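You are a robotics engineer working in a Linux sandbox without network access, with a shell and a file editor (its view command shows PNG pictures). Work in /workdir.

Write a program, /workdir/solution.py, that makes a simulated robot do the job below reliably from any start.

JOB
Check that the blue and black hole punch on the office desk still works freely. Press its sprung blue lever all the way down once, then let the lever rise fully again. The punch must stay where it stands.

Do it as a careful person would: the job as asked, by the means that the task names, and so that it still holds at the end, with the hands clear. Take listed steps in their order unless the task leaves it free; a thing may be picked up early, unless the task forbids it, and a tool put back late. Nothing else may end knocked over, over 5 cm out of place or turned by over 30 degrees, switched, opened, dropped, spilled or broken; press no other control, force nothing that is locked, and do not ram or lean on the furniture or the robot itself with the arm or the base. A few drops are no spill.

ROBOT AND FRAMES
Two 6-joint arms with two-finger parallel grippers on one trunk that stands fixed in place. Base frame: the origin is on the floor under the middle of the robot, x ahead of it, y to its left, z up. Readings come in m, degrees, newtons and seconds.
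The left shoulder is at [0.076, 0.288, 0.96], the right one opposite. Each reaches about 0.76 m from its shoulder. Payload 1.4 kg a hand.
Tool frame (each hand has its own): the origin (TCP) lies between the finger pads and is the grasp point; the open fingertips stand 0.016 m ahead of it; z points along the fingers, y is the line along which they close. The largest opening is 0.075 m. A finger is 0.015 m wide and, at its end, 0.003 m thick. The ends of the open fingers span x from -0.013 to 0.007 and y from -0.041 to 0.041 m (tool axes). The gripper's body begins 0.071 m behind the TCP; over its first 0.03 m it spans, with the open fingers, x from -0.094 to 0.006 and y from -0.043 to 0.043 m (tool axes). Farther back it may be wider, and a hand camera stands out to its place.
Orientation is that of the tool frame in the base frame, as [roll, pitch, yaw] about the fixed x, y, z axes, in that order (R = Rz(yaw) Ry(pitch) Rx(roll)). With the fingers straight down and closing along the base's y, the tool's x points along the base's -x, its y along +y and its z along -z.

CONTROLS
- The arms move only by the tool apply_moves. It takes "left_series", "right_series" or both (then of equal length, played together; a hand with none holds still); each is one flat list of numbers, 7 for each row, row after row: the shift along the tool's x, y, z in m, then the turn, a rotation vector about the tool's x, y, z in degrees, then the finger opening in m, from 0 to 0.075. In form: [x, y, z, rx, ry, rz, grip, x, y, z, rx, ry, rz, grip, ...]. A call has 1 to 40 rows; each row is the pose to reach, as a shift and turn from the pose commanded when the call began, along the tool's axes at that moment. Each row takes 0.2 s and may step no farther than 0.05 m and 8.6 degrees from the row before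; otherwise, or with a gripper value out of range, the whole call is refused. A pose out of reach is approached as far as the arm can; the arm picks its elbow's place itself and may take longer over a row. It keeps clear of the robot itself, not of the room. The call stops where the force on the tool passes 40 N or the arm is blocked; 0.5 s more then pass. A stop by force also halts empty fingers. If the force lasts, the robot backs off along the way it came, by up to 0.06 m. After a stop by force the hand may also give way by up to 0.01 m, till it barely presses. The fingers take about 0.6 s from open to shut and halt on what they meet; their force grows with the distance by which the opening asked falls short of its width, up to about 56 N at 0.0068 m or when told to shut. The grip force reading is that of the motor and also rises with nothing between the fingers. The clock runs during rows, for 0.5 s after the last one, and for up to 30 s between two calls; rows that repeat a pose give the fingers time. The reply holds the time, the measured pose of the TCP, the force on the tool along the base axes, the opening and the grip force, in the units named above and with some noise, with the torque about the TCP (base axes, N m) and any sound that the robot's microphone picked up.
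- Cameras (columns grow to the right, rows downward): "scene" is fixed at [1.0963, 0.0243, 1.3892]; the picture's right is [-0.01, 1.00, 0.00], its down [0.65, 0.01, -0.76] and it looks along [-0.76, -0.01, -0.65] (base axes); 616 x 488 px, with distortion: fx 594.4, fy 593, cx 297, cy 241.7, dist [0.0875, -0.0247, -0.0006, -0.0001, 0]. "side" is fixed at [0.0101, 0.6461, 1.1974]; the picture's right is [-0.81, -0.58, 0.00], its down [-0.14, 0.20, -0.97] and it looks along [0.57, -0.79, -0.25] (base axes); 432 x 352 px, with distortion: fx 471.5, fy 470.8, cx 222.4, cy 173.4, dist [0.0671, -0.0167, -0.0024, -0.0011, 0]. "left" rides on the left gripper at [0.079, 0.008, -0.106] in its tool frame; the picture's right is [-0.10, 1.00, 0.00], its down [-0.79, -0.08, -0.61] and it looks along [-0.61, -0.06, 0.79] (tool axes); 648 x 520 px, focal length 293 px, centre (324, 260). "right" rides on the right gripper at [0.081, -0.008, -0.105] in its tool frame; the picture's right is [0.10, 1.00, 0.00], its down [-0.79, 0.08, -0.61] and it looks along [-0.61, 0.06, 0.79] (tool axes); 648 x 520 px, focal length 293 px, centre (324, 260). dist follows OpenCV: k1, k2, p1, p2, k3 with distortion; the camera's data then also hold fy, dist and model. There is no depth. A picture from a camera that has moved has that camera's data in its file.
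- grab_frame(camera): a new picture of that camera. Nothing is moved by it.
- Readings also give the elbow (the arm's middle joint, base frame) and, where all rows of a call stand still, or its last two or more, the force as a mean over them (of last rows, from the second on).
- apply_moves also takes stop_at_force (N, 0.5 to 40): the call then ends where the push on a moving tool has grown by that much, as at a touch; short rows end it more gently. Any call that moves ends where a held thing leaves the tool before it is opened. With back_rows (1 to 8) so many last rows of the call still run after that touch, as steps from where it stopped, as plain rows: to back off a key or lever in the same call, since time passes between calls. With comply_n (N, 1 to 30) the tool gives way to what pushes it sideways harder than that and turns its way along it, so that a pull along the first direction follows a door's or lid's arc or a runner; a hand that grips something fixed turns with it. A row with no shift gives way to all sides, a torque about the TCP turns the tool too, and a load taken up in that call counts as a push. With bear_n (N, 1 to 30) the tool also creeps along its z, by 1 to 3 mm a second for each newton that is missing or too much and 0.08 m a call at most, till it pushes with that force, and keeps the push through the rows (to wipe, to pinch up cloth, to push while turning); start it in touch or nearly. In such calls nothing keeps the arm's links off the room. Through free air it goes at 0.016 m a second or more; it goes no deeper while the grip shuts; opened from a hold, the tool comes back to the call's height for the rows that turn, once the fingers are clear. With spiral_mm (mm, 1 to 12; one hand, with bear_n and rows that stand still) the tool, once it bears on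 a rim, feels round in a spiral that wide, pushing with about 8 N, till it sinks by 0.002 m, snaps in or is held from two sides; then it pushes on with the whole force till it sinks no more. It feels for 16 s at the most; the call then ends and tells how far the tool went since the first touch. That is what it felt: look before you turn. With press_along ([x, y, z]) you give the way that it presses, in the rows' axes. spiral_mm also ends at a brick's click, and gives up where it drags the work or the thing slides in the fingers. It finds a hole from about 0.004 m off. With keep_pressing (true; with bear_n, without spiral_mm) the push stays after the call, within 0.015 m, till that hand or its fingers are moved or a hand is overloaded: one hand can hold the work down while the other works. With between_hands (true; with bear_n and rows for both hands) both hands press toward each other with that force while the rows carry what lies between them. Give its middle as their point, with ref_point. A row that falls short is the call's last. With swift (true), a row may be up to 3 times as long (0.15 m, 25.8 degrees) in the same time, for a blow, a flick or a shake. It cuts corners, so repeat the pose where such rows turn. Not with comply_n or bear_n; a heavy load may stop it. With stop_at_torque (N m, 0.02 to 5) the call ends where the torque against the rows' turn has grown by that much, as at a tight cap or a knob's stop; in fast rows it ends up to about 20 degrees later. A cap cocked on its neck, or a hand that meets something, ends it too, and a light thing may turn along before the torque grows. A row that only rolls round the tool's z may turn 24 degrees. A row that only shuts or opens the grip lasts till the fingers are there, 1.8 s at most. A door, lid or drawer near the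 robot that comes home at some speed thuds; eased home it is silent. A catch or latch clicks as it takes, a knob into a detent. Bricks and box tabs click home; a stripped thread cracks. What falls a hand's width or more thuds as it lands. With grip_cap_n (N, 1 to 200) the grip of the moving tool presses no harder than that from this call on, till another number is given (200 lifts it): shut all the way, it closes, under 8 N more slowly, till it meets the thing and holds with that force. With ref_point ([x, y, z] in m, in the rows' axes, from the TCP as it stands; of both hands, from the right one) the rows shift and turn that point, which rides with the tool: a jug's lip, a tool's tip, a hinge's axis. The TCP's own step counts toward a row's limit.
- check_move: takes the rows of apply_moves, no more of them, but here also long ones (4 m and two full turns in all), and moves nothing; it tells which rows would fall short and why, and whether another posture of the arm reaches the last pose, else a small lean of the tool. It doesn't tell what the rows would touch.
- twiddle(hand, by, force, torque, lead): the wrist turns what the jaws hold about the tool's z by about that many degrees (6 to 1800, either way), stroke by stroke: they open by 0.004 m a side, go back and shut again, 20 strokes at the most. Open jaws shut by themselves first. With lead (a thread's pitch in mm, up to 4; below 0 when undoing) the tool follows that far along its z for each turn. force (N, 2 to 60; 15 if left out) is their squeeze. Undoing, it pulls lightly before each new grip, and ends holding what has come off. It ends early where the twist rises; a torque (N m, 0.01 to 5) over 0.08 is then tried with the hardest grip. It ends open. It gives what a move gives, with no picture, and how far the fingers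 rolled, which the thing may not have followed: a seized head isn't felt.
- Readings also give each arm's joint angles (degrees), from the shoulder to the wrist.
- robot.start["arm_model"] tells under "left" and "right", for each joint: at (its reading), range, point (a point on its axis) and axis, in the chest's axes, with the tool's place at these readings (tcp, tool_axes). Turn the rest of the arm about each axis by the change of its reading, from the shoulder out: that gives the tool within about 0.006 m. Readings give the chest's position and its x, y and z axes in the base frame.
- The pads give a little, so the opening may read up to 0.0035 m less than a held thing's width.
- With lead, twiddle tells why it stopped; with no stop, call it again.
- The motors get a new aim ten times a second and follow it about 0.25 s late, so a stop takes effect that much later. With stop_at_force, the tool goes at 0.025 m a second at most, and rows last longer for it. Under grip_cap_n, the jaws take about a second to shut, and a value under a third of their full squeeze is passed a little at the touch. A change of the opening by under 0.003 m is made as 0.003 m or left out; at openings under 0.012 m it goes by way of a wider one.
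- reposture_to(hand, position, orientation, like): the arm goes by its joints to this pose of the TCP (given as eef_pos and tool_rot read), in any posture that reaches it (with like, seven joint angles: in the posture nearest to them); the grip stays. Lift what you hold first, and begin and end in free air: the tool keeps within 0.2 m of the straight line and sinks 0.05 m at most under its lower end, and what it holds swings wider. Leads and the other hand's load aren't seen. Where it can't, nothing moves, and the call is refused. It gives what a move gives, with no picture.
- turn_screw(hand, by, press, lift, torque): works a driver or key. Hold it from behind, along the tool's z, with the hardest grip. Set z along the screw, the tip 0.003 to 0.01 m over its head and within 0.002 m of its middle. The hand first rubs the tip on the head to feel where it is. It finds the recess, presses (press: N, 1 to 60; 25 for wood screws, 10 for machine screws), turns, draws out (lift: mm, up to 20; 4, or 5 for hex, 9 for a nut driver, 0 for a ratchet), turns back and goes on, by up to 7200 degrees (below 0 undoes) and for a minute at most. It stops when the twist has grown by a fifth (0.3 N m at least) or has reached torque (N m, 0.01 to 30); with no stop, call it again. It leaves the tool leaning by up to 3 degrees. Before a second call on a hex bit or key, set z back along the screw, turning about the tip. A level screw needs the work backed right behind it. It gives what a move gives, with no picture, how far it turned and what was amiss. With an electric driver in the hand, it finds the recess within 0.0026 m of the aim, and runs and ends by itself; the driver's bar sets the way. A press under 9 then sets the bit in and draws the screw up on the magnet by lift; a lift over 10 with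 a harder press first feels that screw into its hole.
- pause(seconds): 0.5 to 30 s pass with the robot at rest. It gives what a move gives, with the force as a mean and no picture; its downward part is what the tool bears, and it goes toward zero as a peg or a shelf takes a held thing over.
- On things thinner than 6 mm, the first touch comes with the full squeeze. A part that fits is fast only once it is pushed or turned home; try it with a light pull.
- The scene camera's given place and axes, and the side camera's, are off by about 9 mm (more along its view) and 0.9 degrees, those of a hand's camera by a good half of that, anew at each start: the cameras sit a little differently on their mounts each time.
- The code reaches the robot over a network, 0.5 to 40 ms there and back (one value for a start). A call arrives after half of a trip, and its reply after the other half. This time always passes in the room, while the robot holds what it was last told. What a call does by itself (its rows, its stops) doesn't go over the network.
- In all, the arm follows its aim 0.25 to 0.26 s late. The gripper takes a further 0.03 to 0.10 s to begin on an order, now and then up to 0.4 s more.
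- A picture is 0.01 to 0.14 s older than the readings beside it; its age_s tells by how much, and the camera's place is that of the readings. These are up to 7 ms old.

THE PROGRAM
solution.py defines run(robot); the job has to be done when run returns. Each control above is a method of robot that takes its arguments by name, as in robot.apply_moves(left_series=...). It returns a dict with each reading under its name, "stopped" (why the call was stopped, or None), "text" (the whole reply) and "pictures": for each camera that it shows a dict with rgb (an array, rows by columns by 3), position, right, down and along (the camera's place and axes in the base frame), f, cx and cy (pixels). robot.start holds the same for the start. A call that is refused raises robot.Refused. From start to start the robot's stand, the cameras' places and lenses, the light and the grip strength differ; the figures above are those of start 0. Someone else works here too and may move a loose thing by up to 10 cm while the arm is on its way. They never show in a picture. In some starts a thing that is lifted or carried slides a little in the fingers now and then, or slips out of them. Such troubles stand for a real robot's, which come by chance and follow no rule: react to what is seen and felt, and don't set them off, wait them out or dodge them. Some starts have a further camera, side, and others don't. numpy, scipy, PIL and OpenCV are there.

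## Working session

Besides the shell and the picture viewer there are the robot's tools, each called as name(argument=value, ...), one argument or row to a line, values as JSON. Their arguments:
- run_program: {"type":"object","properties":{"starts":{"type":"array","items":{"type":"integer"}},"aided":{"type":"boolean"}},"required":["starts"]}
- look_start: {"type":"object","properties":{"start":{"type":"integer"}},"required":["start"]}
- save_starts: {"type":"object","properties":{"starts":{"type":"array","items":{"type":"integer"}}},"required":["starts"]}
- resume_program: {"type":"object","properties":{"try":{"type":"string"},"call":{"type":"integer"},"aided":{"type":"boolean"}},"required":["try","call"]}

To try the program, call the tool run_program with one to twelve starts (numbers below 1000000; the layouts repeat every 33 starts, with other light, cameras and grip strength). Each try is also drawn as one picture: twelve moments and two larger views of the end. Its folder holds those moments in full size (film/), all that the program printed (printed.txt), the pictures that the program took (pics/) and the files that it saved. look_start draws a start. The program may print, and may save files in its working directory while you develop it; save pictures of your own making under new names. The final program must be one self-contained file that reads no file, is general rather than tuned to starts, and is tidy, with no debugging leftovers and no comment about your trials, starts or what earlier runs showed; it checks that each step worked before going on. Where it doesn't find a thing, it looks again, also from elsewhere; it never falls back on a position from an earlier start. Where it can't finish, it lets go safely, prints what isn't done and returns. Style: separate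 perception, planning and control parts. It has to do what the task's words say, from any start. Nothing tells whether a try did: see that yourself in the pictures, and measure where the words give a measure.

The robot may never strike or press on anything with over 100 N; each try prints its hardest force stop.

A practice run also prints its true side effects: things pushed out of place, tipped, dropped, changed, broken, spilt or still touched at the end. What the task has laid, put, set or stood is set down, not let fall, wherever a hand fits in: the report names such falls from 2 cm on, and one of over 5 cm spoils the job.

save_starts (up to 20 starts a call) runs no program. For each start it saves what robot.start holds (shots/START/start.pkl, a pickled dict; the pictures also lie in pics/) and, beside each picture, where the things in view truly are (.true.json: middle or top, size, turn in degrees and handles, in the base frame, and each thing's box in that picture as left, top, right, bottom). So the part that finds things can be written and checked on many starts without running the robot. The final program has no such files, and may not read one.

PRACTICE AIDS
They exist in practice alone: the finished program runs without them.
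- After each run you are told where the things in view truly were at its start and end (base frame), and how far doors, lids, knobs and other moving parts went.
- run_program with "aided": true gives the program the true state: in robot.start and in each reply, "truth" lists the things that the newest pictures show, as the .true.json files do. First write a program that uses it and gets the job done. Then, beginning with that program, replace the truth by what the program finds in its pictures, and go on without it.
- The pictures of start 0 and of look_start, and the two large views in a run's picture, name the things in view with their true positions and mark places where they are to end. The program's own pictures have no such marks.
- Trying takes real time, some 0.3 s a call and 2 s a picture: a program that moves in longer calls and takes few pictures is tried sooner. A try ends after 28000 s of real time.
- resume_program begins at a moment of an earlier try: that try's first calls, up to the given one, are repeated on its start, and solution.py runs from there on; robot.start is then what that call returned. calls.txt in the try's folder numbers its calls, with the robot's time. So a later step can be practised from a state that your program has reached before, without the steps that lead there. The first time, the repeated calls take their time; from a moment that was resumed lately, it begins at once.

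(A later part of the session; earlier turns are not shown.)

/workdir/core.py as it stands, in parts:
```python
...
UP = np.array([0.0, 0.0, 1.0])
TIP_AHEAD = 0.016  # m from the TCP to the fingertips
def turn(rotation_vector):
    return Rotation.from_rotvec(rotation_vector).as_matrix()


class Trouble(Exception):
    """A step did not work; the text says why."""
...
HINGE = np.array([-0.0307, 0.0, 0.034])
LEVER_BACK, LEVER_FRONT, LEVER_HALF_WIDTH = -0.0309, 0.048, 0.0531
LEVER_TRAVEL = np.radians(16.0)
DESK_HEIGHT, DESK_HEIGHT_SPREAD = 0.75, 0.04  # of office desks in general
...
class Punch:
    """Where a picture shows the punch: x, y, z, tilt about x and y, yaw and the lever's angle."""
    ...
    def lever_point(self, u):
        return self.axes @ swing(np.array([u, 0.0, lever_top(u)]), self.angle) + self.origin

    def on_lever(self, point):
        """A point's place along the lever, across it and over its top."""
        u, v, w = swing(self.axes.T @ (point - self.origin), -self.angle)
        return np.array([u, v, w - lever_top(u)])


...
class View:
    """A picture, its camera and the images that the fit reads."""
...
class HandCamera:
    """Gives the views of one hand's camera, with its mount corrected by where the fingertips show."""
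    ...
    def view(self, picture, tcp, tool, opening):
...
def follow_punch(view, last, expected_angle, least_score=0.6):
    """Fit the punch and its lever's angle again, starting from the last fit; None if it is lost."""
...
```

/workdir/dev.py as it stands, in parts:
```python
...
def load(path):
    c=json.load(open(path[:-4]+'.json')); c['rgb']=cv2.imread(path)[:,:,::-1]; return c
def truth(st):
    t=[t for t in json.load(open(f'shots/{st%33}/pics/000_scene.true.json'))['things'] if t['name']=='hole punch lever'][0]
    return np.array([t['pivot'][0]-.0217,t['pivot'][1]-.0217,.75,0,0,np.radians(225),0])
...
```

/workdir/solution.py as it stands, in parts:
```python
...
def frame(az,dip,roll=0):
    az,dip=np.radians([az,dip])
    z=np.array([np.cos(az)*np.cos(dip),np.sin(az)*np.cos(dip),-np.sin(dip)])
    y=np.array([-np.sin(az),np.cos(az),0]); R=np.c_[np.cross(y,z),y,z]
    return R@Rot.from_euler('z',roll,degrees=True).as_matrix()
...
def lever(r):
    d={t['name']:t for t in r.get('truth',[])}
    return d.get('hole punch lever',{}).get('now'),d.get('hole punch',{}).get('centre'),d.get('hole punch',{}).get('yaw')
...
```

```bash
cd /workdir; cat >> core.py <<'E'


# ---------------------------------------------------------------------------------------------
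# Planning
# ---------------------------------------------------------------------------------------------

JOINTS = [0, 1, 3, 4, 5, 6]  # of the seven readings; the third is fixed
ELBOW = 2
STIFFNESS = np.array([80.0, 80.0, 80.0, 10.0, 10.0, 10.0])  # N m/rad
PRESS_AT = 0.037  # near the lever's free end, but over the base so that the punch cannot tip


class Kinematics:
    """One arm's chain, up to the fingertips, in the base frame."""

    def __init__(self, start, hand):
        model = start["arm_model"][hand]
        chest, chest_axes = np.array(start["chest position"]), np.array(start["chest axes"])
        self.rest = np.radians(model["at"])[JOINTS]
        self.limits = np.radians(model["range"])[JOINTS].T
        self.points = np.array(model["point"])[JOINTS] @ chest_axes + chest
        self.axes = np.array(model["axis"])[JOINTS] @ chest_axes
        self.tool = Rotation.from_matrix((np.array(model["tool_axes"]) @ chest_axes).T).as_matrix()
        self.tip = np.array(model["tcp"]) @ chest_axes + chest + TIP_AHEAD * self.tool[:, 2]

    def forward(self, joints):
        """The fingertips' place, the tool's axes and the tips' shift for each joint's turn."""
        rotation, shift = np.eye(3), np.zeros(3)
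        axes, points = [], []
        for step, point, axis in zip(turn((joints - self.rest)[:, None] * self.axes), self.points, self.axes):
            axes.append(rotation @ axis)
            points.append(rotation @ point + shift)
            shift = shift + rotation @ (point - step @ point)
            rotation = rotation @ step
        tip = rotation @ self.tip + shift
        return tip, rotation @ self.tool, np.cross(axes, tip - np.array(points)).T

    def inverse(self, tip, tool, near):
        """Joint angles for a pose, and by how much they miss it (m)."""
        def miss(joints):
            place, axes, _ = self.forward(joints)
            return np.append(place - tip, 0.2 * Rotation.from_matrix(axes @ tool.T).as_rotvec())

        fit = least_squares(miss, np.clip(near, self.limits[0] + 0.01, self.limits[1] - 0.01), bounds=self.limits)
        return fit.x, np.linalg.norm(fit.fun)

    def wound_up(self, joints, force):
        """The joint aims with which the soft arm, resting at these angles, pushes straight down."""
        return joints - force * self.forward(joints)[2][2] / STIFFNESS


@dataclass
class Stance:
    """How a hand is held over the lever."""
    tool: np.ndarray
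    heading: np.ndarray
    merit: float


def plan_stance(kinematics, punch):
    """The steepest slant that reaches the lever, the camera on the hinge's side; None if out of reach."""
    spot = punch.lever_point(PRESS_AT)
    heading = (spot - kinematics.points[0]) * [1, 1, 0]
    heading /= np.linalg.norm(heading)
    left = np.cross(UP, heading)
    across = left @ punch.axes[:, 0]
    camera_side = left if across < 0 else -left
    joints = kinematics.rest
    for slant in range(60, 23, -2):
        fingers = np.cos(np.radians(slant)) * heading - np.sin(np.radians(slant)) * UP
        tool = np.column_stack([camera_side, np.cross(fingers, camera_side), fingers])
        joints, miss = kinematics.inverse(spot, tool, joints)
        if miss < 0.001 and joints[ELBOW] > np.radians(48 if slant > 30 else 32):
            return Stance(tool, heading, slant + 12 * abs(across))
    return None


def over_lever(punch, stance, height, back=0.0):
    return punch.lever_point(PRESS_AT) + height * punch.axes[:, 2] - back * stance.heading


def search_places():
    """Places ahead of the robot to survey when no fixed camera shows the punch."""
    return [Punch(np.array([x, y, DESK_HEIGHT, 0, 0, np.pi + side * 0.8, 0]))
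            for x, y, side in ((0.68, 0.0, 1), (0.68, 0.0, -1), (0.64, 0.18, 1), (0.64, -0.18, -1))]


# ---------------------------------------------------------------------------------------------
# Control
# ---------------------------------------------------------------------------------------------

OPEN, SHUT = 0.075, 0.0
SURVEY_HEIGHT, SURVEY_BACK = 0.14, 0.07
HOVER_HEIGHT, READY_HEIGHT, TOUCH_HEIGHT = 0.05, 0.016, 0.005
FORCE_STEP = 2.0  # N
MOST_LAG = 0.228  # m between aim and tool; much beyond it the arm reports itself blocked


class Arm:
    """One arm: its readings, the pose it was last told, and its camera."""

    def __init__(self, robot, hand):
        self.robot, self.hand = robot, hand
        self.kinematics = Kinematics(robot.start, hand)
        self.camera = HandCamera()
        self.read(robot.start)
        self.aim = self.home = (self.tip, self.tool)
        self.grip = OPEN
        self.away = False
        if hand in robot.start["pictures"]:
            self.camera.view(robot.start["pictures"][hand], self.tcp, self.tool, self.opening)

    def read(self, reply):
        self.tcp = np.array(reply[f"{self.hand}_eef_pos"])
        self.tool = Rotation.from_euler("xyz", reply[f"{self.hand}_tool_rot"], degrees=True).as_matrix()
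        self.tip = self.tcp + TIP_AHEAD * self.tool[:, 2]
        self.joints = np.radians(reply[f"{self.hand}_joint angles"])[JOINTS]
        self.opening = reply[f"{self.hand}_grip_width"]

    def look(self):
        picture = self.robot.grab_frame(camera=self.hand)["pictures"][self.hand]
        return self.camera.view(picture, self.tcp, self.tool, self.opening)

    def command(self, aims, step, hold=2):
        """Lead the arm's aim through these poses of the fingertips, by at most one step a row."""
        poses, (tip, tool) = [], self.aim
        for next_tip, next_tool in aims:
            swivel = Rotation.from_matrix(tool.T @ next_tool).as_rotvec()
            count = int(max(np.linalg.norm(next_tip - tip) / step, np.linalg.norm(swivel) / np.radians(6))) + 1
            poses += [(tip + (next_tip - tip) * k / count, tool @ turn(swivel * k / count)) for k in range(1, count + 1)]
            tip, tool = next_tip, next_tool
        poses += poses[-1:] * hold
        for first in range(0, len(poses), 40):
            self.send(poses[first:first + 40])

    def send(self, poses):
        start_tip, start_tool = self.aim
        rows = []
        for tip, tool in poses:
            shift = tip - start_tip - TIP_AHEAD * (tool[:, 2] - start_tool[:, 2])
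            swivel = Rotation.from_matrix(start_tool.T @ tool).as_rotvec(degrees=True)
            rows += [*(start_tool.T @ shift).tolist(), *swivel.tolist(), self.grip]
        reply = self.robot.apply_moves(**{f"{self.hand}_series": rows})
        self.read(reply)
        self.aim = poses[-1]
        if reply["stopped"]:
            self.aim = (self.tip, self.tool)
            raise Trouble(f"the arm was stopped ({reply['stopped']})")

    def move(self, tip, tool, step=0.025, hold=2):
        """Go to a pose through free air, allowing for how far the arm now rests from its aim."""
        self.away = True
        self.command([(tip + self.aim[0] - self.tip, tool @ self.tool.T @ self.aim[1])], step, hold)
        if np.linalg.norm(self.tip - tip) > 0.04:
            raise Trouble("the arm did not get to its place")

    def slack(self):
        """How far each joint rests from its aim while the hand is free."""
        aimed, reached = (self.kinematics.inverse(*pose, self.joints)[0] for pose in (self.aim, (self.tip, self.tool)))
        return aimed - reached

    def pushing_aim(self, tip, tool, force, slack):
        joints = self.kinematics.inverse(tip, tool, self.joints)[0]
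        return self.kinematics.forward(self.kinematics.wound_up(joints, force) + slack)[:2]

    def lag(self, aim):
        return np.linalg.norm(aim[0] - TIP_AHEAD * aim[1][:, 2] - self.tcp)

    def rise(self, height):
        """Lift the fingertips straight up to this height over the floor, if they are below it."""
        if self.tip[2] < height:
            self.move(np.append(self.tip[:2], height), self.tool, step=0.015)

    def go_home(self):
        if self.away:
            self.rise(DESK_HEIGHT + 0.18)
            self.grip = OPEN
            self.command([self.home], step=0.025)
            self.away = False


def fixed_views(robot, pictures=None):
    """The punch as each fixed camera shows it, from these pictures or from new ones."""
    found = {}
    for name in ("scene", "side"):
        if name in robot.start["pictures"]:
            punch = find_punch(View((pictures or robot.grab_frame(camera=name)["pictures"])[name]))
            if punch is not None:
                found[name] = punch
    return found


def choose_arm(arms, punch):
    stances = [(plan_stance(arm.kinematics, punch), arm) for arm in arms]
    stances = [pair for pair in stances if pair[0] is not None]
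    if not stances:
        raise Trouble("the punch is out of reach")
    return max(stances, key=lambda pair: pair[0].merit)[1]


def stance_for(arm, punch):
    stance = plan_stance(arm.kinematics, punch)
    if stance is None:
        raise Trouble(f"the punch is out of the {arm.hand} hand's reach")
    return stance


def survey(arm, punch, stance):
    """Look at the punch from well above it; None if it does not show."""
    arm.move(over_lever(punch, stance, SURVEY_HEIGHT, SURVEY_BACK), stance.tool)
    return find_punch(arm.look())


def locate(robot, arms, pictures):
    """Find the punch and bring a hand's camera over it."""
    seen = sorted(fixed_views(robot, pictures).values(), key=lambda punch: -punch.score)
    for guess in seen[:1] + search_places():
        arm = choose_arm(arms, guess)
        for other in arms:
            if other is not arm:
                other.go_home()
        punch = survey(arm, guess, stance_for(arm, guess))
        if punch is not None:
            return arm, punch
    raise Trouble("the punch is nowhere to be seen")


def line_up(arm, punch):
    """Bring the shut fingertips close over the lever's end, looking again after each move."""
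    arm.grip = SHUT
    stance, height = stance_for(arm, punch), HOVER_HEIGHT
    for _ in range(10):
        low = height == READY_HEIGHT
        arm.move(over_lever(punch, stance, height), stance.tool, step=0.006 if low else 0.015)
        before, punch = punch, find_punch(arm.look())
        if punch is None:
            raise Trouble("the punch is no longer under the hand")
        along, across, over = punch.on_lever(arm.tip)
        if np.linalg.norm(punch.origin - before.origin) > 0.03:
            arm.rise(over_lever(punch, stance, HOVER_HEIGHT)[2])
            stance, height = stance_for(arm, punch), HOVER_HEIGHT
        elif low and abs(along - PRESS_AT) < 0.004 and abs(across) < 0.01 and over > TOUCH_HEIGHT + 0.002:
            return punch, stance
        else:
            height = READY_HEIGHT
    raise Trouble("the fingertips would not settle over the lever")


def press(arm, punch, stance, trail):
    """Push harder step by step until the lever goes no farther; gives its angle then.

    Each aim is added to the trail, so that the push can be taken back the way it came.
    """
    slack = arm.slack()
    trail.append(arm.aim)
    trail.append(arm.pushing_aim(over_lever(punch, stance, TOUCH_HEIGHT), stance.tool, 0.0, slack))
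    arm.command(trail[-1:], step=0.004, hold=1)
    angles, force, strongest = [0.0], 0.0, False
    while not strongest:
        force += FORCE_STEP
        tip = np.append(over_lever(punch, stance, TOUCH_HEIGHT)[:2], arm.tip[2])
        aim = arm.pushing_aim(tip, stance.tool, force, slack)
        if arm.lag(aim) > MOST_LAG:
            aim, strongest = arm.pushing_aim(tip, stance.tool, force * MOST_LAG / arm.lag(aim), slack), True
        trail.append(aim)
        arm.command([aim], step=0.008)
        sunk = (tip[2] - arm.tip[2]) / (PRESS_AT - HINGE[0])
        punch = follow_punch(arm.look(), punch, np.clip(punch.angle + 0.7 * sunk, 0, LEVER_TRAVEL))
        if punch is None:
            raise Trouble("the punch was lost from sight while pressing")
        angles.append(punch.angle)
        along, across, _ = punch.on_lever(arm.tip)
        if not PRESS_AT - 0.03 < along < LEVER_FRONT - 0.001 or abs(across) > 0.04:
            raise Trouble("the fingertips slid on the lever")
        if len(angles) > 3 and is_down(punch.angle) and punch.angle - angles[-3] < np.radians(0.6):
            break
    return punch


def is_down(angle):
    return angle > LEVER_TRAVEL - np.radians(0.8)


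def run(robot):
    arms = [Arm(robot, hand) for hand in ("left", "right")]
    arm, punch = locate(robot, arms, robot.start["pictures"])
    punch, stance = line_up(arm, punch)
    trail = []
    pressed = press(arm, punch, stance, trail)
    EXTRA(arm, pressed, stance, trail)
    arm.command(trail[::-1], step=0.012)
    arm.move(over_lever(punch, stance, HOVER_HEIGHT), stance.tool, step=0.01)
    after = follow_punch(arm.look(), punch, 0.0)
    arm.go_home()
E
cat > tail.py <<'E'


# ---- development hooks ----
import pickle as _pk
_LOG=open('dev.txt','w'); _S={}
def _log(*a): print(*a,file=_LOG,flush=True)
def _r(x,k=1000): return np.round(np.array(x)*k,1).tolist()
_look=Arm.look
def _look2(self):
    r=self.robot.grab_frame(camera=self.hand); d={t['name']:t for t in r.get('truth',[])}
    _S['arm']=self; _S['truth']=(d.get('hole punch lever',{}).get('now'),d.get('hole punch',{}).get('centre'))
    return self.camera.view(r['pictures'][self.hand], self.tcp, self.tool, self.opening)
Arm.look=_look2
_read=Arm.read
def _read2(self,reply):
    _read(self,reply); self.F=reply.get(self.hand+'_mean force'); self.reply=reply
Arm.read=_read2
def _wrap(fn):
    def g(view,*a,**k):
        p=fn(view,*a,**k); arm=_S.get('arm')
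        if p is None: _log(fn.__name__,None)
        elif view.tilt_spread<.03: _log('fixed',round(p.score,2),_r(p.origin),_r(p.state[5],57.3))
        else: _log(fn.__name__[:3],arm.hand[0],round(p.score,2),'ang',_r(p.angle,57.3),'true',*_S['truth'],'tip',_r(p.on_lever(arm.tip)),'F',np.round(arm.F,1).tolist(),'lag',round(arm.lag(arm.aim),3),'dip',round(float(np.degrees(np.arcsin(-arm.tool[2,2])))))
        return p
    return g
find_punch=_wrap(find_punch); follow_punch=_wrap(follow_punch)
def EXTRA(arm,punch,stance,trail): pass
E
cat > extra1.py <<'E'
def EXTRA(arm,punch,stance,trail):
    rb=arm.robot
    for n in (20,25,30,30):
        r=rb.apply_moves(left_series=[0,0,0,0,0,0,0]*15,bear_n=n,press_along=(arm.aim[1].T@-UP).tolist(),keep_pressing=True); arm.read(r)
        _log('bear',n,r['stopped'],'|'.join(l for l in r['text'].split('\n') if not l.startswith(('right','chest'))))
        follow_punch(arm.look(),punch,LEVER_TRAVEL)
        if r['stopped']: break
    arm.aim=(arm.tip,arm.tool); rb.apply_moves(left_series=[*(arm.tool.T@UP*.04),0,0,0,0]); raise SystemExit
E
cat > extra2.py <<'E'
def EXTRA(arm,punch,stance,trail):
    slack=np.zeros(6); base=arm.aim
    aims=[arm.pushing_aim(arm.tip,stance.tool,f,slack) for f in np.arange(16,30,2)]
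    try: arm.command(aims+aims[-1:]*5+aims[::-1]+[base],step=.015)
    except Trouble as e: _log(e,arm.F); raise SystemExit
    _log('surge ok',arm.F,arm.reply['text'][-200:]); follow_punch(arm.look(),punch,LEVER_TRAVEL)
E
cat core.py tail.py extra1.py > solution.py; python3 -c "
import pickle,time; from dev import *
s=pickle.load(open('shots/0/start.pkl','rb'))
for st in (0,1,2):
  for h in ('left','right'):
    t=time.time(); k=Kinematics(s,h); p=plan_stance(k,Punch(truth(st))); print(st,h,p and (round(p.merit,1),np.degrees(np.arcsin(-p.tool[2,2])).round()),round(time.time()-t,2))"
```

```text
0 left None 0.28
0 right None 0.35
1 left None 0.27
1 right None 0.28
2 left None 0.25
2 right None 0.26
```

run_program(
  starts=[3],
  aided=true,
)

```text
start 3: the program crashed; ended at 0 s after 0 calls; force stops 0; side effects: none; picture: runs/006_start3/film.png
truly, at the start (base frame, m): hole punch lever middle [0.746, 0.081, 0.808], turned to -0.0 degrees (shut 0.0, open 16.0)
truly, at the end (base frame, m): hole punch lever middle [0.746, 0.081, 0.808], turned to -0.0 degrees (shut 0.0, open 16.0)
truly, parts that move: hole punch lever turns from 0 (shut) to 16 (open) degrees: -0 at the start, -0 to -0 on the way, -0 at the end
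Traceback (most recent call last):
  File "solution.py", line 637, in run
    arm, punch = locate(robot, arms, robot.start["pictures"])
                 ~~~~~~^^^^^^^^^^^^^^^^^^^^^^^^^^^^^^^^^^^^^^
  File "solution.py", line 569, in locate
    arm = choose_arm(arms, guess)
  File "solution.py", line 548, in choose_arm
    raise Trouble("the punch is out of reach")
<run_path>.Trouble: the punch is out of reach
```

```bash
cd /workdir; cat $(find runs/006* -name dev.txt)
```

```text
fixed 0.96 [762.5, 88.3, 731.3] 223.4
fixed 0.81 [777.1, 96.7, 756.3] 226.1
```

```bash
cd /workdir && cat core.py
```

```text
"""Press the lever of the hole punch all the way down once and let it rise again.

Perception fits a solid model of the punch to its outline in a picture. Planning picks the arm
and the tool's slant. Control winds up the soft joints so that the closed fingertips push
straight down, while the hand's camera watches the lever's angle.
"""
from dataclasses import dataclass

import cv2
import numpy as np
from scipy.ndimage import map_coordinates
from scipy.optimize import least_squares
from scipy.spatial.transform import Rotation

UP = np.array([0.0, 0.0, 1.0])
TIP_AHEAD = 0.016  # m from the TCP to the fingertips


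def turn(rotation_vector):
    return Rotation.from_rotvec(rotation_vector).as_matrix()


class Trouble(Exception):
    """A step did not work; the text says why."""


# ---------------------------------------------------------------------------------------------
# Perception
#
# The punch's own frame has its origin under the middle of the base, u toward the raised end of
# the lever, v along the hinge and w up.
# ---------------------------------------------------------------------------------------------

HINGE = np.array([-0.0307, 0.0, 0.034])
LEVER_BACK, LEVER_FRONT, LEVER_HALF_WIDTH = -0.0309, 0.048, 0.0531
LEVER_TRAVEL = np.radians(16.0)
DESK_HEIGHT, DESK_HEIGHT_SPREAD = 0.75, 0.04  # of office desks in general

# The end of one finger in tool axes, with y from its inner face; the first corner is its very tip.
FINGER_END = np.array([[0.007, 0.0, 0.016], [0.007, 0.0018, 0.016], [-0.001, 0.0, 0.015], [-0.013, 0.0, 0.006],
                       [0.007, 0.0062, -0.012], [0.007, 0.0, -0.012], [-0.022, 0.0, -0.012]])
FINGER_ROOT = np.array([[x, y, -0.055] for x in (0.007, -0.05) for y in (0.0, 0.03)])
GRIPPER_BODY = np.array([[x, y, z] for x in (0.0, -0.09) for y in (-0.052, 0.052) for z in (-0.05, -0.1)])


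def lever_top(u):
    """Height of the raised lever's arched top."""
    t = (u - LEVER_BACK) / (LEVER_FRONT - LEVER_BACK)
    return 0.0421 + 0.0326 * t + t * (1 - t) * (0.0363 - 0.0198 * t)


def swing(points, angle):
    """Points of the lever after it has been pressed down by the angle."""
    return (points - HINGE) @ turn([0, angle, 0]).T + HINGE


def punch_solids():
    """Corners of the convex solids: the black base, the blue hinge block and the lever's slices."""
    signs, arc = (1, -1), np.radians([0, 30, 60, 90])
    base = [[su * (0.0433 + 0.0086 * np.cos(a)), sv * (0.0482 + 0.0086 * np.sin(a)), w]
            for su in signs for sv in signs for a in arc for w in (0.003, 0.017)]
    block = [[-0.0218 + su * u, sv * v, w] for su in signs for sv in signs for u, v, w in (
        (0.0195, 0.0514, 0.0204), (0.0217, 0.0492, 0.0204), (0.0195, 0.0514, 0.0368), (0.0217, 0.0492, 0.0368),
        (0.0195, 0.0492, 0.039))]
    ribs = []
    for t in np.linspace(0, 1, 7):
        u = LEVER_BACK + t * (LEVER_FRONT - LEVER_BACK)
        ribs.append([[u + du - 0.0041 * t * s * s, s * LEVER_HALF_WIDTH, lever_top(u) + dw - 0.0011 * s * s]
                     for s in (-1, -0.5, 0, 0.5, 1) for du, dw in ((0, 0), (0.0011, -0.0054))])
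    solids = [base, block] + [a + b for a, b in zip(ribs, ribs[1:])]
    ends = np.cumsum([0] + [len(solid) for solid in solids])
    return np.vstack(solids), [np.arange(a, b) for a, b in zip(ends, ends[1:])]


CORNERS, SOLIDS = punch_solids()


@dataclass
class Punch:
    """Where a picture shows the punch: x, y, z, tilt about x and y, yaw and the lever's angle."""
    state: np.ndarray
    score: float = 0.0

    @property
    def origin(self):
        return self.state[:3]

    @property
    def axes(self):
        return turn([self.state[3], self.state[4], 0]) @ turn(self.state[5] * UP)

    @property
    def angle(self):
        return self.state[6]

    def corners(self):
        local = CORNERS.copy()
        local[SOLIDS[2][0]:] = swing(local[SOLIDS[2][0]:], self.angle)
        return local @ self.axes.T + self.origin

    def lever_point(self, u):
        return self.axes @ swing(np.array([u, 0.0, lever_top(u)]), self.angle) + self.origin

    def on_lever(self, point):
        """A point's place along the lever, across it and over its top."""
        u, v, w = swing(self.axes.T @ (point - self.origin), -self.angle)
        return np.array([u, v, w - lever_top(u)])


def fill_hulls(shape, point_sets, scale=1.0):
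    mask = np.zeros(shape, np.uint8)
    for points in point_sets:
        fine = np.clip((points + 0.5) * scale - 0.5, -4000, 4000) * 16
        cv2.fillConvexPoly(mask, cv2.convexHull(fine.round().astype(np.int32)), 1, shift=4)
    return mask


class View:
    """A picture, its camera and the images that the fit reads."""

    def __init__(self, picture, tilt_spread=np.radians(1.0)):
        self.position = np.array(picture["position"], float)
        self.axes = np.array([picture[name] for name in ("right", "down", "along")], float)
        self.focal = np.array([picture["f"], picture.get("fy", picture["f"])])
        self.centre = np.array([picture["cx"], picture["cy"]])
        self.dist = np.array(picture.get("dist", np.zeros(5)), float)
        self.tilt_spread = tilt_spread
        self.rgb = cv2.GaussianBlur(np.asarray(picture["rgb"], np.float32), (0, 0), 0.7)
        self.shape = self.rgb.shape[:2]
        self.blueness = self.rgb[..., 2] - self.rgb[..., 0]
        self.darkness = -12 * np.sqrt(self.rgb.mean(axis=2))
        self.visible = np.ones(self.shape, bool)

    def project(self, points):
        local = (np.atleast_2d(points) - self.position) @ self.axes.T
        x, y = np.clip(local[:, :2] / np.maximum(local[:, 2:], 0.01), -6, 6).T
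        k1, k2, p1, p2, k3 = self.dist
        r = np.minimum(x * x + y * y, 1.5)
        gain = 1 + r * (k1 + r * (k2 + r * k3))
        bent = np.c_[x * gain + 2 * p1 * x * y + p2 * (r + 2 * x * x), y * gain + 2 * p2 * x * y + p1 * (r + 2 * y * y)]
        return bent * self.focal + self.centre

    def ray(self, pixel):
        direction = np.append((pixel - self.centre) / self.focal, 1.0) @ self.axes
        return direction / np.linalg.norm(direction)

    def blue(self, purity=0.4):
        """Mask of blue pixels; a higher purity leaves out greenish blues."""
        red, green, blue = cv2.split(cv2.GaussianBlur(self.rgb, (0, 0), 1.0))
        return (blue - red > 0.14 * (blue + red + 20)) & (blue - green > purity * (blue - red)) & self.visible


class HandCamera:
    """Gives the views of one hand's camera, with its mount corrected by where the fingertips show."""

    def __init__(self):
        self.sightings = []  # a fingertip in the camera's axes as read, and the direction it is seen in
        self.shift = np.zeros(3)

    def view(self, picture, tcp, tool, opening):
        view = View(picture, tilt_spread=np.radians(4.0))

        def finger(corners, side):
            return ((corners + [0, opening / 2, 0]) * [1, side, 1]) @ tool.T + tcp

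        ends = [finger(FINGER_END, side) for side in (1, -1)]
        for wedge in ends if opening > 0.02 else [np.vstack(ends)]:
            seen = find_wedge(view, view.project(wedge))
            if seen is not None:
                self.sightings.append((view.axes @ (wedge[0] - view.position), (seen - view.centre) / view.focal))
        if self.sightings:
            self.shift = least_squares(self.misfit, np.zeros(3), loss="cauchy", x_scale=0.005).x
        view.position += self.shift @ view.axes
        parts = [finger(np.vstack([FINGER_END, FINGER_ROOT]), side) for side in (1, -1)]
        own = fill_hulls(view.shape, [view.project(part) for part in parts + [GRIPPER_BODY @ tool.T + tcp]])
        view.visible = cv2.dilate(own, np.ones((9, 9) if self.sightings else (31, 31))) == 0
        return view

    def misfit(self, shift):
        tips, directions = (np.array(column) for column in zip(*self.sightings))
        tips = tips - shift
        return np.append((tips[:, :2] / tips[:, 2:] - directions).ravel() / 0.007, shift / 0.015)


def find_wedge(view, corners, reach=36):
    """Where the first corner of a dark wedge of this shape lies, near its expected place; or None."""
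    def slopes(image):
        return np.dstack([cv2.Sobel(image, cv2.CV_32F, *order) / 8 for order in ((1, 0), (0, 1))])

    left, top = np.round(corners[0] - [40, 8]).astype(int)
    shape = fill_hulls((240, 320), [corners - [left, top]], 4).astype(np.float32)
    shape = cv2.GaussianBlur(cv2.resize(shape, (80, 60), interpolation=cv2.INTER_AREA), (0, 0), 0.6)
    pattern = -slopes(shape)[:36]
    window = view.rgb[max(top - reach, 0):top + 36 + reach, max(left - reach, 0):left + 80 + reach, 2]
    if window.shape != (36 + 2 * reach, 80 + 2 * reach):
        return None
    field = slopes(np.log(window + 10))
    field /= np.linalg.norm(field, axis=2, keepdims=True) + 0.04
    match = cv2.matchTemplate(field, pattern, cv2.TM_CCORR) / np.linalg.norm(pattern, axis=2).sum()
    _, best, _, place = cv2.minMaxLoc(match)
    return corners[0] + np.array(place) - reach if best > 0.45 else None


def outline(view, punch):
    """Samples on the model's outline: two corners, the share between them, the normal, and whether blue."""
    pixels = view.project(punch.corners())
    samples = []
    for number, solid in enumerate(SOLIDS):
        ring = solid[cv2.convexHull(pixels[solid].astype(np.float32), returnPoints=False)[:, 0]]
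        for a, b in zip(ring, np.roll(ring, -1)):
            side = pixels[b] - pixels[a]
            length = np.hypot(*side)
            if 1.5 < length < 2000:
                normal = np.array([side[1], -side[0]]) / length
                count = int(np.ceil(length / 4))
                samples += [[a, b, (k + 0.5) / count, *normal, number > 0] for k in range(count)]
    samples = np.array(samples, float).reshape(-1, 6)
    points, normals = along_edges(pixels, samples), samples[:, 3:5]
    blue = fill_hulls(np.multiply(view.shape, 2), [pixels[solid] for solid in SOLIDS[1:]], 2)
    covered = read(blue, 2 * (points + 1.5 * normals) + 0.5) > 0
    covered |= (samples[:, 5] == 0) & (read(blue, 2 * (points - 3 * normals) + 0.5) > 0)
    in_sight = (read(view.visible, points + 3 * normals) > 0) & (read(view.visible, points - 3 * normals) > 0)
    return samples[in_sight & ~covered]


def along_edges(pixels, samples):
    share = samples[:, 2:3]
    return pixels[samples[:, 0].astype(int)] * (1 - share) + pixels[samples[:, 1].astype(int)] * share


def read(mask, points):
    return map_coordinates(mask.view(np.uint8), points.T[::-1], order=0)


def edge_offsets(view, points, samples, reach):
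    """How far along each normal the picture's edge lies (px); NaN where there is none."""
    steps = np.arange(-reach - 2, reach + 2.1, 0.5)
    where = np.moveaxis(points[:, None] + steps[:, None] * samples[:, None, 3:5], 2, 0)[::-1]
    blue, dark = (map_coordinates(image, where, order=1, mode="nearest") for image in (view.blueness, view.darkness))
    profile = np.where(samples[:, 5:] > 0, blue, dark)
    drop, steps = np.maximum(profile[:, :-2] - profile[:, 2:], 0), steps[1:-1]
    padded = np.pad(blue, ((0, 0), (3, 3)), mode="edge")
    drop[(padded[:, 8:] > 0.5 * padded[:, :-8]) & (samples[:, 5:] > 0)] = 0  # still blue beyond it
    best = np.argmax(drop * np.exp(-(steps / (1.3 * reach)) ** 2), axis=1)
    weights = drop ** 2 * (np.abs(np.arange(len(steps)) - best[:, None]) <= 2) + 1e-9
    found = (drop[np.arange(len(best)), best] > 3) & (best > 0) & (best < len(steps) - 1)
    return np.where(found, weights @ steps / weights.sum(axis=1), np.nan)


def refine(view, punch, free_lever=False, wide=True):
    """Move the model onto the picture's edges and score the match from 0 to 1."""
    state = punch.state.copy()
    size = np.ptp(view.project(punch.corners()), axis=0).mean()
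    prior = np.array([*state[:2], DESK_HEIGHT, 0, 0, *state[5:]])
    spread = np.array([1, 1, DESK_HEIGHT_SPREAD, view.tilt_spread, view.tilt_spread, 1, 0.3 if free_lever else 1e-5])
    for reach in np.geomspace(np.clip(size * (0.09 if wide else 0.04), 4, 28), 3, 7):
        samples = outline(view, Punch(state))
        points = along_edges(view.project(Punch(state).corners()), samples)
        offsets = edge_offsets(view, points, samples, reach)
        found = ~np.isnan(offsets)
        if found.sum() < 20:
            return Punch(state)
        samples, points, offsets = samples[found], points[found], offsets[found]

        def misfit(trial):
            moved = along_edges(view.project(Punch(trial).corners()), samples) - points
            return (moved * samples[:, 3:5]).sum(axis=1) - offsets

        slopes = np.array([(misfit(state + 1e-5 * unit) + offsets) / 1e-5 for unit in np.eye(7)]).T
        for _ in range(3):
            error = misfit(state)
            weights = 0.15 / (1 + (error / (reach / 3)) ** 2)
            normal = slopes.T @ (slopes * weights[:, None]) + np.diag(spread ** -2.0)
            state = state - np.linalg.solve(normal, slopes.T @ (weights * error) + (state - prior) / spread ** 2)
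    return Punch(state, match_score(view, Punch(state)))


def match_score(view, punch):
    """Share of the blue and the black outline that lies on edges, times the share of blue within."""
    pixels = view.project(punch.corners())
    samples = outline(view, punch)
    blue = samples[:, 5] > 0
    inside = (fill_hulls(view.shape, [pixels[solid] for solid in SOLIDS[1:]]) > 0) & view.visible
    if blue.sum() < 25 or inside.sum() < 400:
        return 0.0
    tolerance = np.clip(np.sqrt(inside.sum()) / 80, 0.9, 2.0)
    hit = np.abs(edge_offsets(view, along_edges(pixels, samples), samples, 4)) < tolerance
    black_share = hit[~blue].sum() / max((~blue).sum(), 8)
    return (0.7 * hit[blue].mean() + 0.3 * black_share) * view.blue()[inside].mean()


def blue_patches(view):
    """The larger blue patches, at half size; each is cut out at several purities."""
    patches = []
    for purity in (0.66, 0.58, 0.45):
        mask = cv2.morphologyEx(view.blue(purity).astype(np.uint8), cv2.MORPH_OPEN, np.ones((3, 3)))
        count, labels, stats, _ = cv2.connectedComponentsWithStats(mask[::2, ::2])
        for label in sorted(range(1, count), key=lambda k: -stats[k, cv2.CC_STAT_AREA])[:4]:
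            patch = labels == label
            if patch.sum() > 100 and all((patch & p).sum() < 0.9 * (patch | p).sum() for p in patches):
                patches.append(patch)
    return patches


def cover_patch(view, patch, yaw):
    """The punch with this yaw, placed to cover the patch; its score is the overlap."""
    def area_and_ray(mask):
        moments = cv2.moments(mask.astype(np.uint8))
        return moments["m00"], view.ray(2 * np.array([moments["m10"], moments["m01"]]) / max(moments["m00"], 1))

    area, ray = area_and_ray(patch)
    aim, distance = ray, view.focal[0] * 0.045 / np.sqrt(area)
    for _ in range(5):
        punch = Punch(np.r_[view.position + distance * aim - 0.05 * UP, 0, 0, yaw, 0])
        pixels = view.project(punch.corners())
        drawn = fill_hulls(patch.shape, [pixels[solid] for solid in SOLIDS[1:]], 0.5) > 0
        drawn &= view.visible[::2, ::2]
        if not drawn.any():
            return punch
        drawn_area, drawn_ray = area_and_ray(drawn)
        aim = aim + ray - drawn_ray
        distance *= np.clip(np.sqrt(drawn_area / area), 0.7, 1.4)
    return Punch(punch.state, (drawn & patch).sum() / (drawn | patch).sum())


def at_desk_height(punch):
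    return abs(punch.origin[2] - DESK_HEIGHT) < 4 * DESK_HEIGHT_SPREAD


def find_punch(view, least_score=0.7):
    """Search the whole picture for the punch with its lever up; None if it is not there."""
    fits = []
    for patch in blue_patches(view):
        guesses = [cover_patch(view, patch, yaw) for yaw in np.radians(np.arange(0, 360, 20))]
        guesses = sorted((g for g in guesses if g.score > 0.6 and at_desk_height(g)), key=lambda g: -g.score)
        fits += [refine(view, guess) for guess in guesses[:4]]
    if not fits:
        return None
    best = max(fits, key=lambda fit: fit.score)
    best = max(best, refine(view, best), key=lambda fit: fit.score)
    return best if best.score >= least_score and at_desk_height(best) else None


def follow_punch(view, last, expected_angle, least_score=0.6):
    """Fit the punch and its lever's angle again, starting from the last fit; None if it is lost."""
    fits = []
    for angle in expected_angle + np.radians([0, -3, 3]):
        rough = refine(view, Punch(np.append(last.state[:6], angle)), free_lever=True)
        fits.append(refine(view, rough, free_lever=True, wide=False))
    best = max(fits, key=lambda fit: fit.score)
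    return best if best.score >= least_score else None


# ---------------------------------------------------------------------------------------------
# Planning
# ---------------------------------------------------------------------------------------------

JOINTS = [0, 1, 3, 4, 5, 6]  # of the seven readings; the third is fixed
ELBOW = 2
STIFFNESS = np.array([80.0, 80.0, 80.0, 10.0, 10.0, 10.0])  # N m/rad
PRESS_AT = 0.037  # near the lever's free end, but over the base so that the punch cannot tip


class Kinematics:
    """One arm's chain, up to the fingertips, in the base frame."""

    def __init__(self, start, hand):
        model = start["arm_model"][hand]
        chest, chest_axes = np.array(start["chest position"]), np.array(start["chest axes"])
        self.rest = np.radians(model["at"])[JOINTS]
        self.limits = np.radians(model["range"])[JOINTS].T
        self.points = np.array(model["point"])[JOINTS] @ chest_axes + chest
        self.axes = np.array(model["axis"])[JOINTS] @ chest_axes
        self.tool = Rotation.from_matrix((np.array(model["tool_axes"]) @ chest_axes).T).as_matrix()
        self.tip = np.array(model["tcp"]) @ chest_axes + chest + TIP_AHEAD * self.tool[:, 2]

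    def forward(self, joints):
        """The fingertips' place, the tool's axes and the tips' shift for each joint's turn."""
        rotation, shift = np.eye(3), np.zeros(3)
        axes, points = [], []
        for step, point, axis in zip(turn((joints - self.rest)[:, None] * self.axes), self.points, self.axes):
            axes.append(rotation @ axis)
            points.append(rotation @ point + shift)
            shift = shift + rotation @ (point - step @ point)
            rotation = rotation @ step
        tip = rotation @ self.tip + shift
        return tip, rotation @ self.tool, np.cross(axes, tip - np.array(points)).T

    def inverse(self, tip, tool, near):
        """Joint angles for a pose, and by how much they miss it (m)."""
        def miss(joints):
            place, axes, _ = self.forward(joints)
            return np.append(place - tip, 0.2 * Rotation.from_matrix(axes @ tool.T).as_rotvec())

        fit = least_squares(miss, np.clip(near, self.limits[0] + 0.01, self.limits[1] - 0.01), bounds=self.limits)
        return fit.x, np.linalg.norm(fit.fun)

    def wound_up(self, joints, force):
        """The joint aims with which the soft arm, resting at these angles, pushes straight down."""
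        return joints - force * self.forward(joints)[2][2] / STIFFNESS


@dataclass
class Stance:
    """How a hand is held over the lever."""
    tool: np.ndarray
    heading: np.ndarray
    merit: float


def plan_stance(kinematics, punch):
    """The steepest slant that reaches the lever, the camera on the hinge's side; None if out of reach."""
    spot = punch.lever_point(PRESS_AT)
    heading = (spot - kinematics.points[0]) * [1, 1, 0]
    heading /= np.linalg.norm(heading)
    left = np.cross(UP, heading)
    across = left @ punch.axes[:, 0]
    camera_side = left if across < 0 else -left
    joints = kinematics.rest
    for slant in range(60, 23, -2):
        fingers = np.cos(np.radians(slant)) * heading - np.sin(np.radians(slant)) * UP
        tool = np.column_stack([camera_side, np.cross(fingers, camera_side), fingers])
        joints, miss = kinematics.inverse(spot, tool, joints)
        if miss < 0.001 and joints[ELBOW] > np.radians(48 if slant > 30 else 32):
            return Stance(tool, heading, slant + 12 * abs(across))
    return None


def over_lever(punch, stance, height, back=0.0):
    return punch.lever_point(PRESS_AT) + height * punch.axes[:, 2] - back * stance.heading


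def search_places():
    """Places ahead of the robot to survey when no fixed camera shows the punch."""
    return [Punch(np.array([x, y, DESK_HEIGHT, 0, 0, np.pi + side * 0.8, 0]))
            for x, y, side in ((0.68, 0.0, 1), (0.68, 0.0, -1), (0.64, 0.18, 1), (0.64, -0.18, -1))]


# ---------------------------------------------------------------------------------------------
# Control
# ---------------------------------------------------------------------------------------------

OPEN, SHUT = 0.075, 0.0
SURVEY_HEIGHT, SURVEY_BACK = 0.14, 0.07
HOVER_HEIGHT, READY_HEIGHT, TOUCH_HEIGHT = 0.05, 0.016, 0.005
FORCE_STEP = 2.0  # N
MOST_LAG = 0.228  # m between aim and tool; much beyond it the arm reports itself blocked


class Arm:
    """One arm: its readings, the pose it was last told, and its camera."""

    def __init__(self, robot, hand):
        self.robot, self.hand = robot, hand
        self.kinematics = Kinematics(robot.start, hand)
        self.camera = HandCamera()
        self.read(robot.start)
        self.aim = self.home = (self.tip, self.tool)
        self.grip = OPEN
        self.away = False
        if hand in robot.start["pictures"]:
            self.camera.view(robot.start["pictures"][hand], self.tcp, self.tool, self.opening)

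    def read(self, reply):
        self.tcp = np.array(reply[f"{self.hand}_eef_pos"])
        self.tool = Rotation.from_euler("xyz", reply[f"{self.hand}_tool_rot"], degrees=True).as_matrix()
        self.tip = self.tcp + TIP_AHEAD * self.tool[:, 2]
        self.joints = np.radians(reply[f"{self.hand}_joint angles"])[JOINTS]
        self.opening = reply[f"{self.hand}_grip_width"]

    def look(self):
        picture = self.robot.grab_frame(camera=self.hand)["pictures"][self.hand]
        return self.camera.view(picture, self.tcp, self.tool, self.opening)

    def command(self, aims, step, hold=2):
        """Lead the arm's aim through these poses of the fingertips, by at most one step a row."""
        poses, (tip, tool) = [], self.aim
        for next_tip, next_tool in aims:
            swivel = Rotation.from_matrix(tool.T @ next_tool).as_rotvec()
            count = int(max(np.linalg.norm(next_tip - tip) / step, np.linalg.norm(swivel) / np.radians(6))) + 1
            poses += [(tip + (next_tip - tip) * k / count, tool @ turn(swivel * k / count)) for k in range(1, count + 1)]
            tip, tool = next_tip, next_tool
        poses += poses[-1:] * hold
        for first in range(0, len(poses), 40):
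            self.send(poses[first:first + 40])

    def send(self, poses):
        start_tip, start_tool = self.aim
        rows = []
        for tip, tool in poses:
            shift = tip - start_tip - TIP_AHEAD * (tool[:, 2] - start_tool[:, 2])
            swivel = Rotation.from_matrix(start_tool.T @ tool).as_rotvec(degrees=True)
            rows += [*(start_tool.T @ shift).tolist(), *swivel.tolist(), self.grip]
        reply = self.robot.apply_moves(**{f"{self.hand}_series": rows})
        self.read(reply)
        self.aim = poses[-1]
        if reply["stopped"]:
            self.aim = (self.tip, self.tool)
            raise Trouble(f"the arm was stopped ({reply['stopped']})")

    def move(self, tip, tool, step=0.025, hold=2):
        """Go to a pose through free air, allowing for how far the arm now rests from its aim."""
        self.away = True
        self.command([(tip + self.aim[0] - self.tip, tool @ self.tool.T @ self.aim[1])], step, hold)
        if np.linalg.norm(self.tip - tip) > 0.04:
            raise Trouble("the arm did not get to its place")

    def slack(self):
        """How far each joint rests from its aim while the hand is free."""
        aimed, reached = (self.kinematics.inverse(*pose, self.joints)[0] for pose in (self.aim, (self.tip, self.tool)))
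        return aimed - reached

    def pushing_aim(self, tip, tool, force, slack):
        joints = self.kinematics.inverse(tip, tool, self.joints)[0]
        return self.kinematics.forward(self.kinematics.wound_up(joints, force) + slack)[:2]

    def lag(self, aim):
        return np.linalg.norm(aim[0] - TIP_AHEAD * aim[1][:, 2] - self.tcp)

    def rise(self, height):
        """Lift the fingertips straight up to this height over the floor, if they are below it."""
        if self.tip[2] < height:
            self.move(np.append(self.tip[:2], height), self.tool, step=0.015)

    def go_home(self):
        if self.away:
            self.rise(DESK_HEIGHT + 0.18)
            self.grip = OPEN
            self.command([self.home], step=0.025)
            self.away = False


def fixed_views(robot, pictures=None):
    """The punch as each fixed camera shows it, from these pictures or from new ones."""
    found = {}
    for name in ("scene", "side"):
        if name in robot.start["pictures"]:
            punch = find_punch(View((pictures or robot.grab_frame(camera=name)["pictures"])[name]))
            if punch is not None:
                found[name] = punch
    return found


def choose_arm(arms, punch):
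    stances = [(plan_stance(arm.kinematics, punch), arm) for arm in arms]
    stances = [pair for pair in stances if pair[0] is not None]
    if not stances:
        raise Trouble("the punch is out of reach")
    return max(stances, key=lambda pair: pair[0].merit)[1]


def stance_for(arm, punch):
    stance = plan_stance(arm.kinematics, punch)
    if stance is None:
        raise Trouble(f"the punch is out of the {arm.hand} hand's reach")
    return stance


def survey(arm, punch, stance):
    """Look at the punch from well above it; None if it does not show."""
    arm.move(over_lever(punch, stance, SURVEY_HEIGHT, SURVEY_BACK), stance.tool)
    return find_punch(arm.look())


def locate(robot, arms, pictures):
    """Find the punch and bring a hand's camera over it."""
    seen = sorted(fixed_views(robot, pictures).values(), key=lambda punch: -punch.score)
    for guess in seen[:1] + search_places():
        arm = choose_arm(arms, guess)
        for other in arms:
            if other is not arm:
                other.go_home()
        punch = survey(arm, guess, stance_for(arm, guess))
        if punch is not None:
            return arm, punch
    raise Trouble("the punch is nowhere to be seen")


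def line_up(arm, punch):
    """Bring the shut fingertips close over the lever's end, looking again after each move."""
    arm.grip = SHUT
    stance, height = stance_for(arm, punch), HOVER_HEIGHT
    for _ in range(10):
        low = height == READY_HEIGHT
        arm.move(over_lever(punch, stance, height), stance.tool, step=0.006 if low else 0.015)
        before, punch = punch, find_punch(arm.look())
        if punch is None:
            raise Trouble("the punch is no longer under the hand")
        along, across, over = punch.on_lever(arm.tip)
        if np.linalg.norm(punch.origin - before.origin) > 0.03:
            arm.rise(over_lever(punch, stance, HOVER_HEIGHT)[2])
            stance, height = stance_for(arm, punch), HOVER_HEIGHT
        elif low and abs(along - PRESS_AT) < 0.004 and abs(across) < 0.01 and over > TOUCH_HEIGHT + 0.002:
            return punch, stance
        else:
            height = READY_HEIGHT
    raise Trouble("the fingertips would not settle over the lever")


def press(arm, punch, stance, trail):
    """Push harder step by step until the lever goes no farther; gives its angle then.

    Each aim is added to the trail, so that the push can be taken back the way it came.
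    """
    slack = arm.slack()
    trail.append(arm.aim)
    trail.append(arm.pushing_aim(over_lever(punch, stance, TOUCH_HEIGHT), stance.tool, 0.0, slack))
    arm.command(trail[-1:], step=0.004, hold=1)
    angles, force, strongest = [0.0], 0.0, False
    while not strongest:
        force += FORCE_STEP
        tip = np.append(over_lever(punch, stance, TOUCH_HEIGHT)[:2], arm.tip[2])
        aim = arm.pushing_aim(tip, stance.tool, force, slack)
        if arm.lag(aim) > MOST_LAG:
            aim, strongest = arm.pushing_aim(tip, stance.tool, force * MOST_LAG / arm.lag(aim), slack), True
        trail.append(aim)
        arm.command([aim], step=0.008)
        sunk = (tip[2] - arm.tip[2]) / (PRESS_AT - HINGE[0])
        punch = follow_punch(arm.look(), punch, np.clip(punch.angle + 0.7 * sunk, 0, LEVER_TRAVEL))
        if punch is None:
            raise Trouble("the punch was lost from sight while pressing")
        angles.append(punch.angle)
        along, across, _ = punch.on_lever(arm.tip)
        if not PRESS_AT - 0.03 < along < LEVER_FRONT - 0.001 or abs(across) > 0.04:
            raise Trouble("the fingertips slid on the lever")
        if len(angles) > 3 and is_down(punch.angle) and punch.angle - angles[-3] < np.radians(0.6):
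            break
    return punch


def is_down(angle):
    return angle > LEVER_TRAVEL - np.radians(0.8)


def run(robot):
    arms = [Arm(robot, hand) for hand in ("left", "right")]
    arm, punch = locate(robot, arms, robot.start["pictures"])
    punch, stance = line_up(arm, punch)
    trail = []
    pressed = press(arm, punch, stance, trail)
    EXTRA(arm, pressed, stance, trail)
    arm.command(trail[::-1], step=0.012)
    arm.move(over_lever(punch, stance, HOVER_HEIGHT), stance.tool, step=0.01)
    after = follow_punch(arm.look(), punch, 0.0)
    arm.go_home()
```

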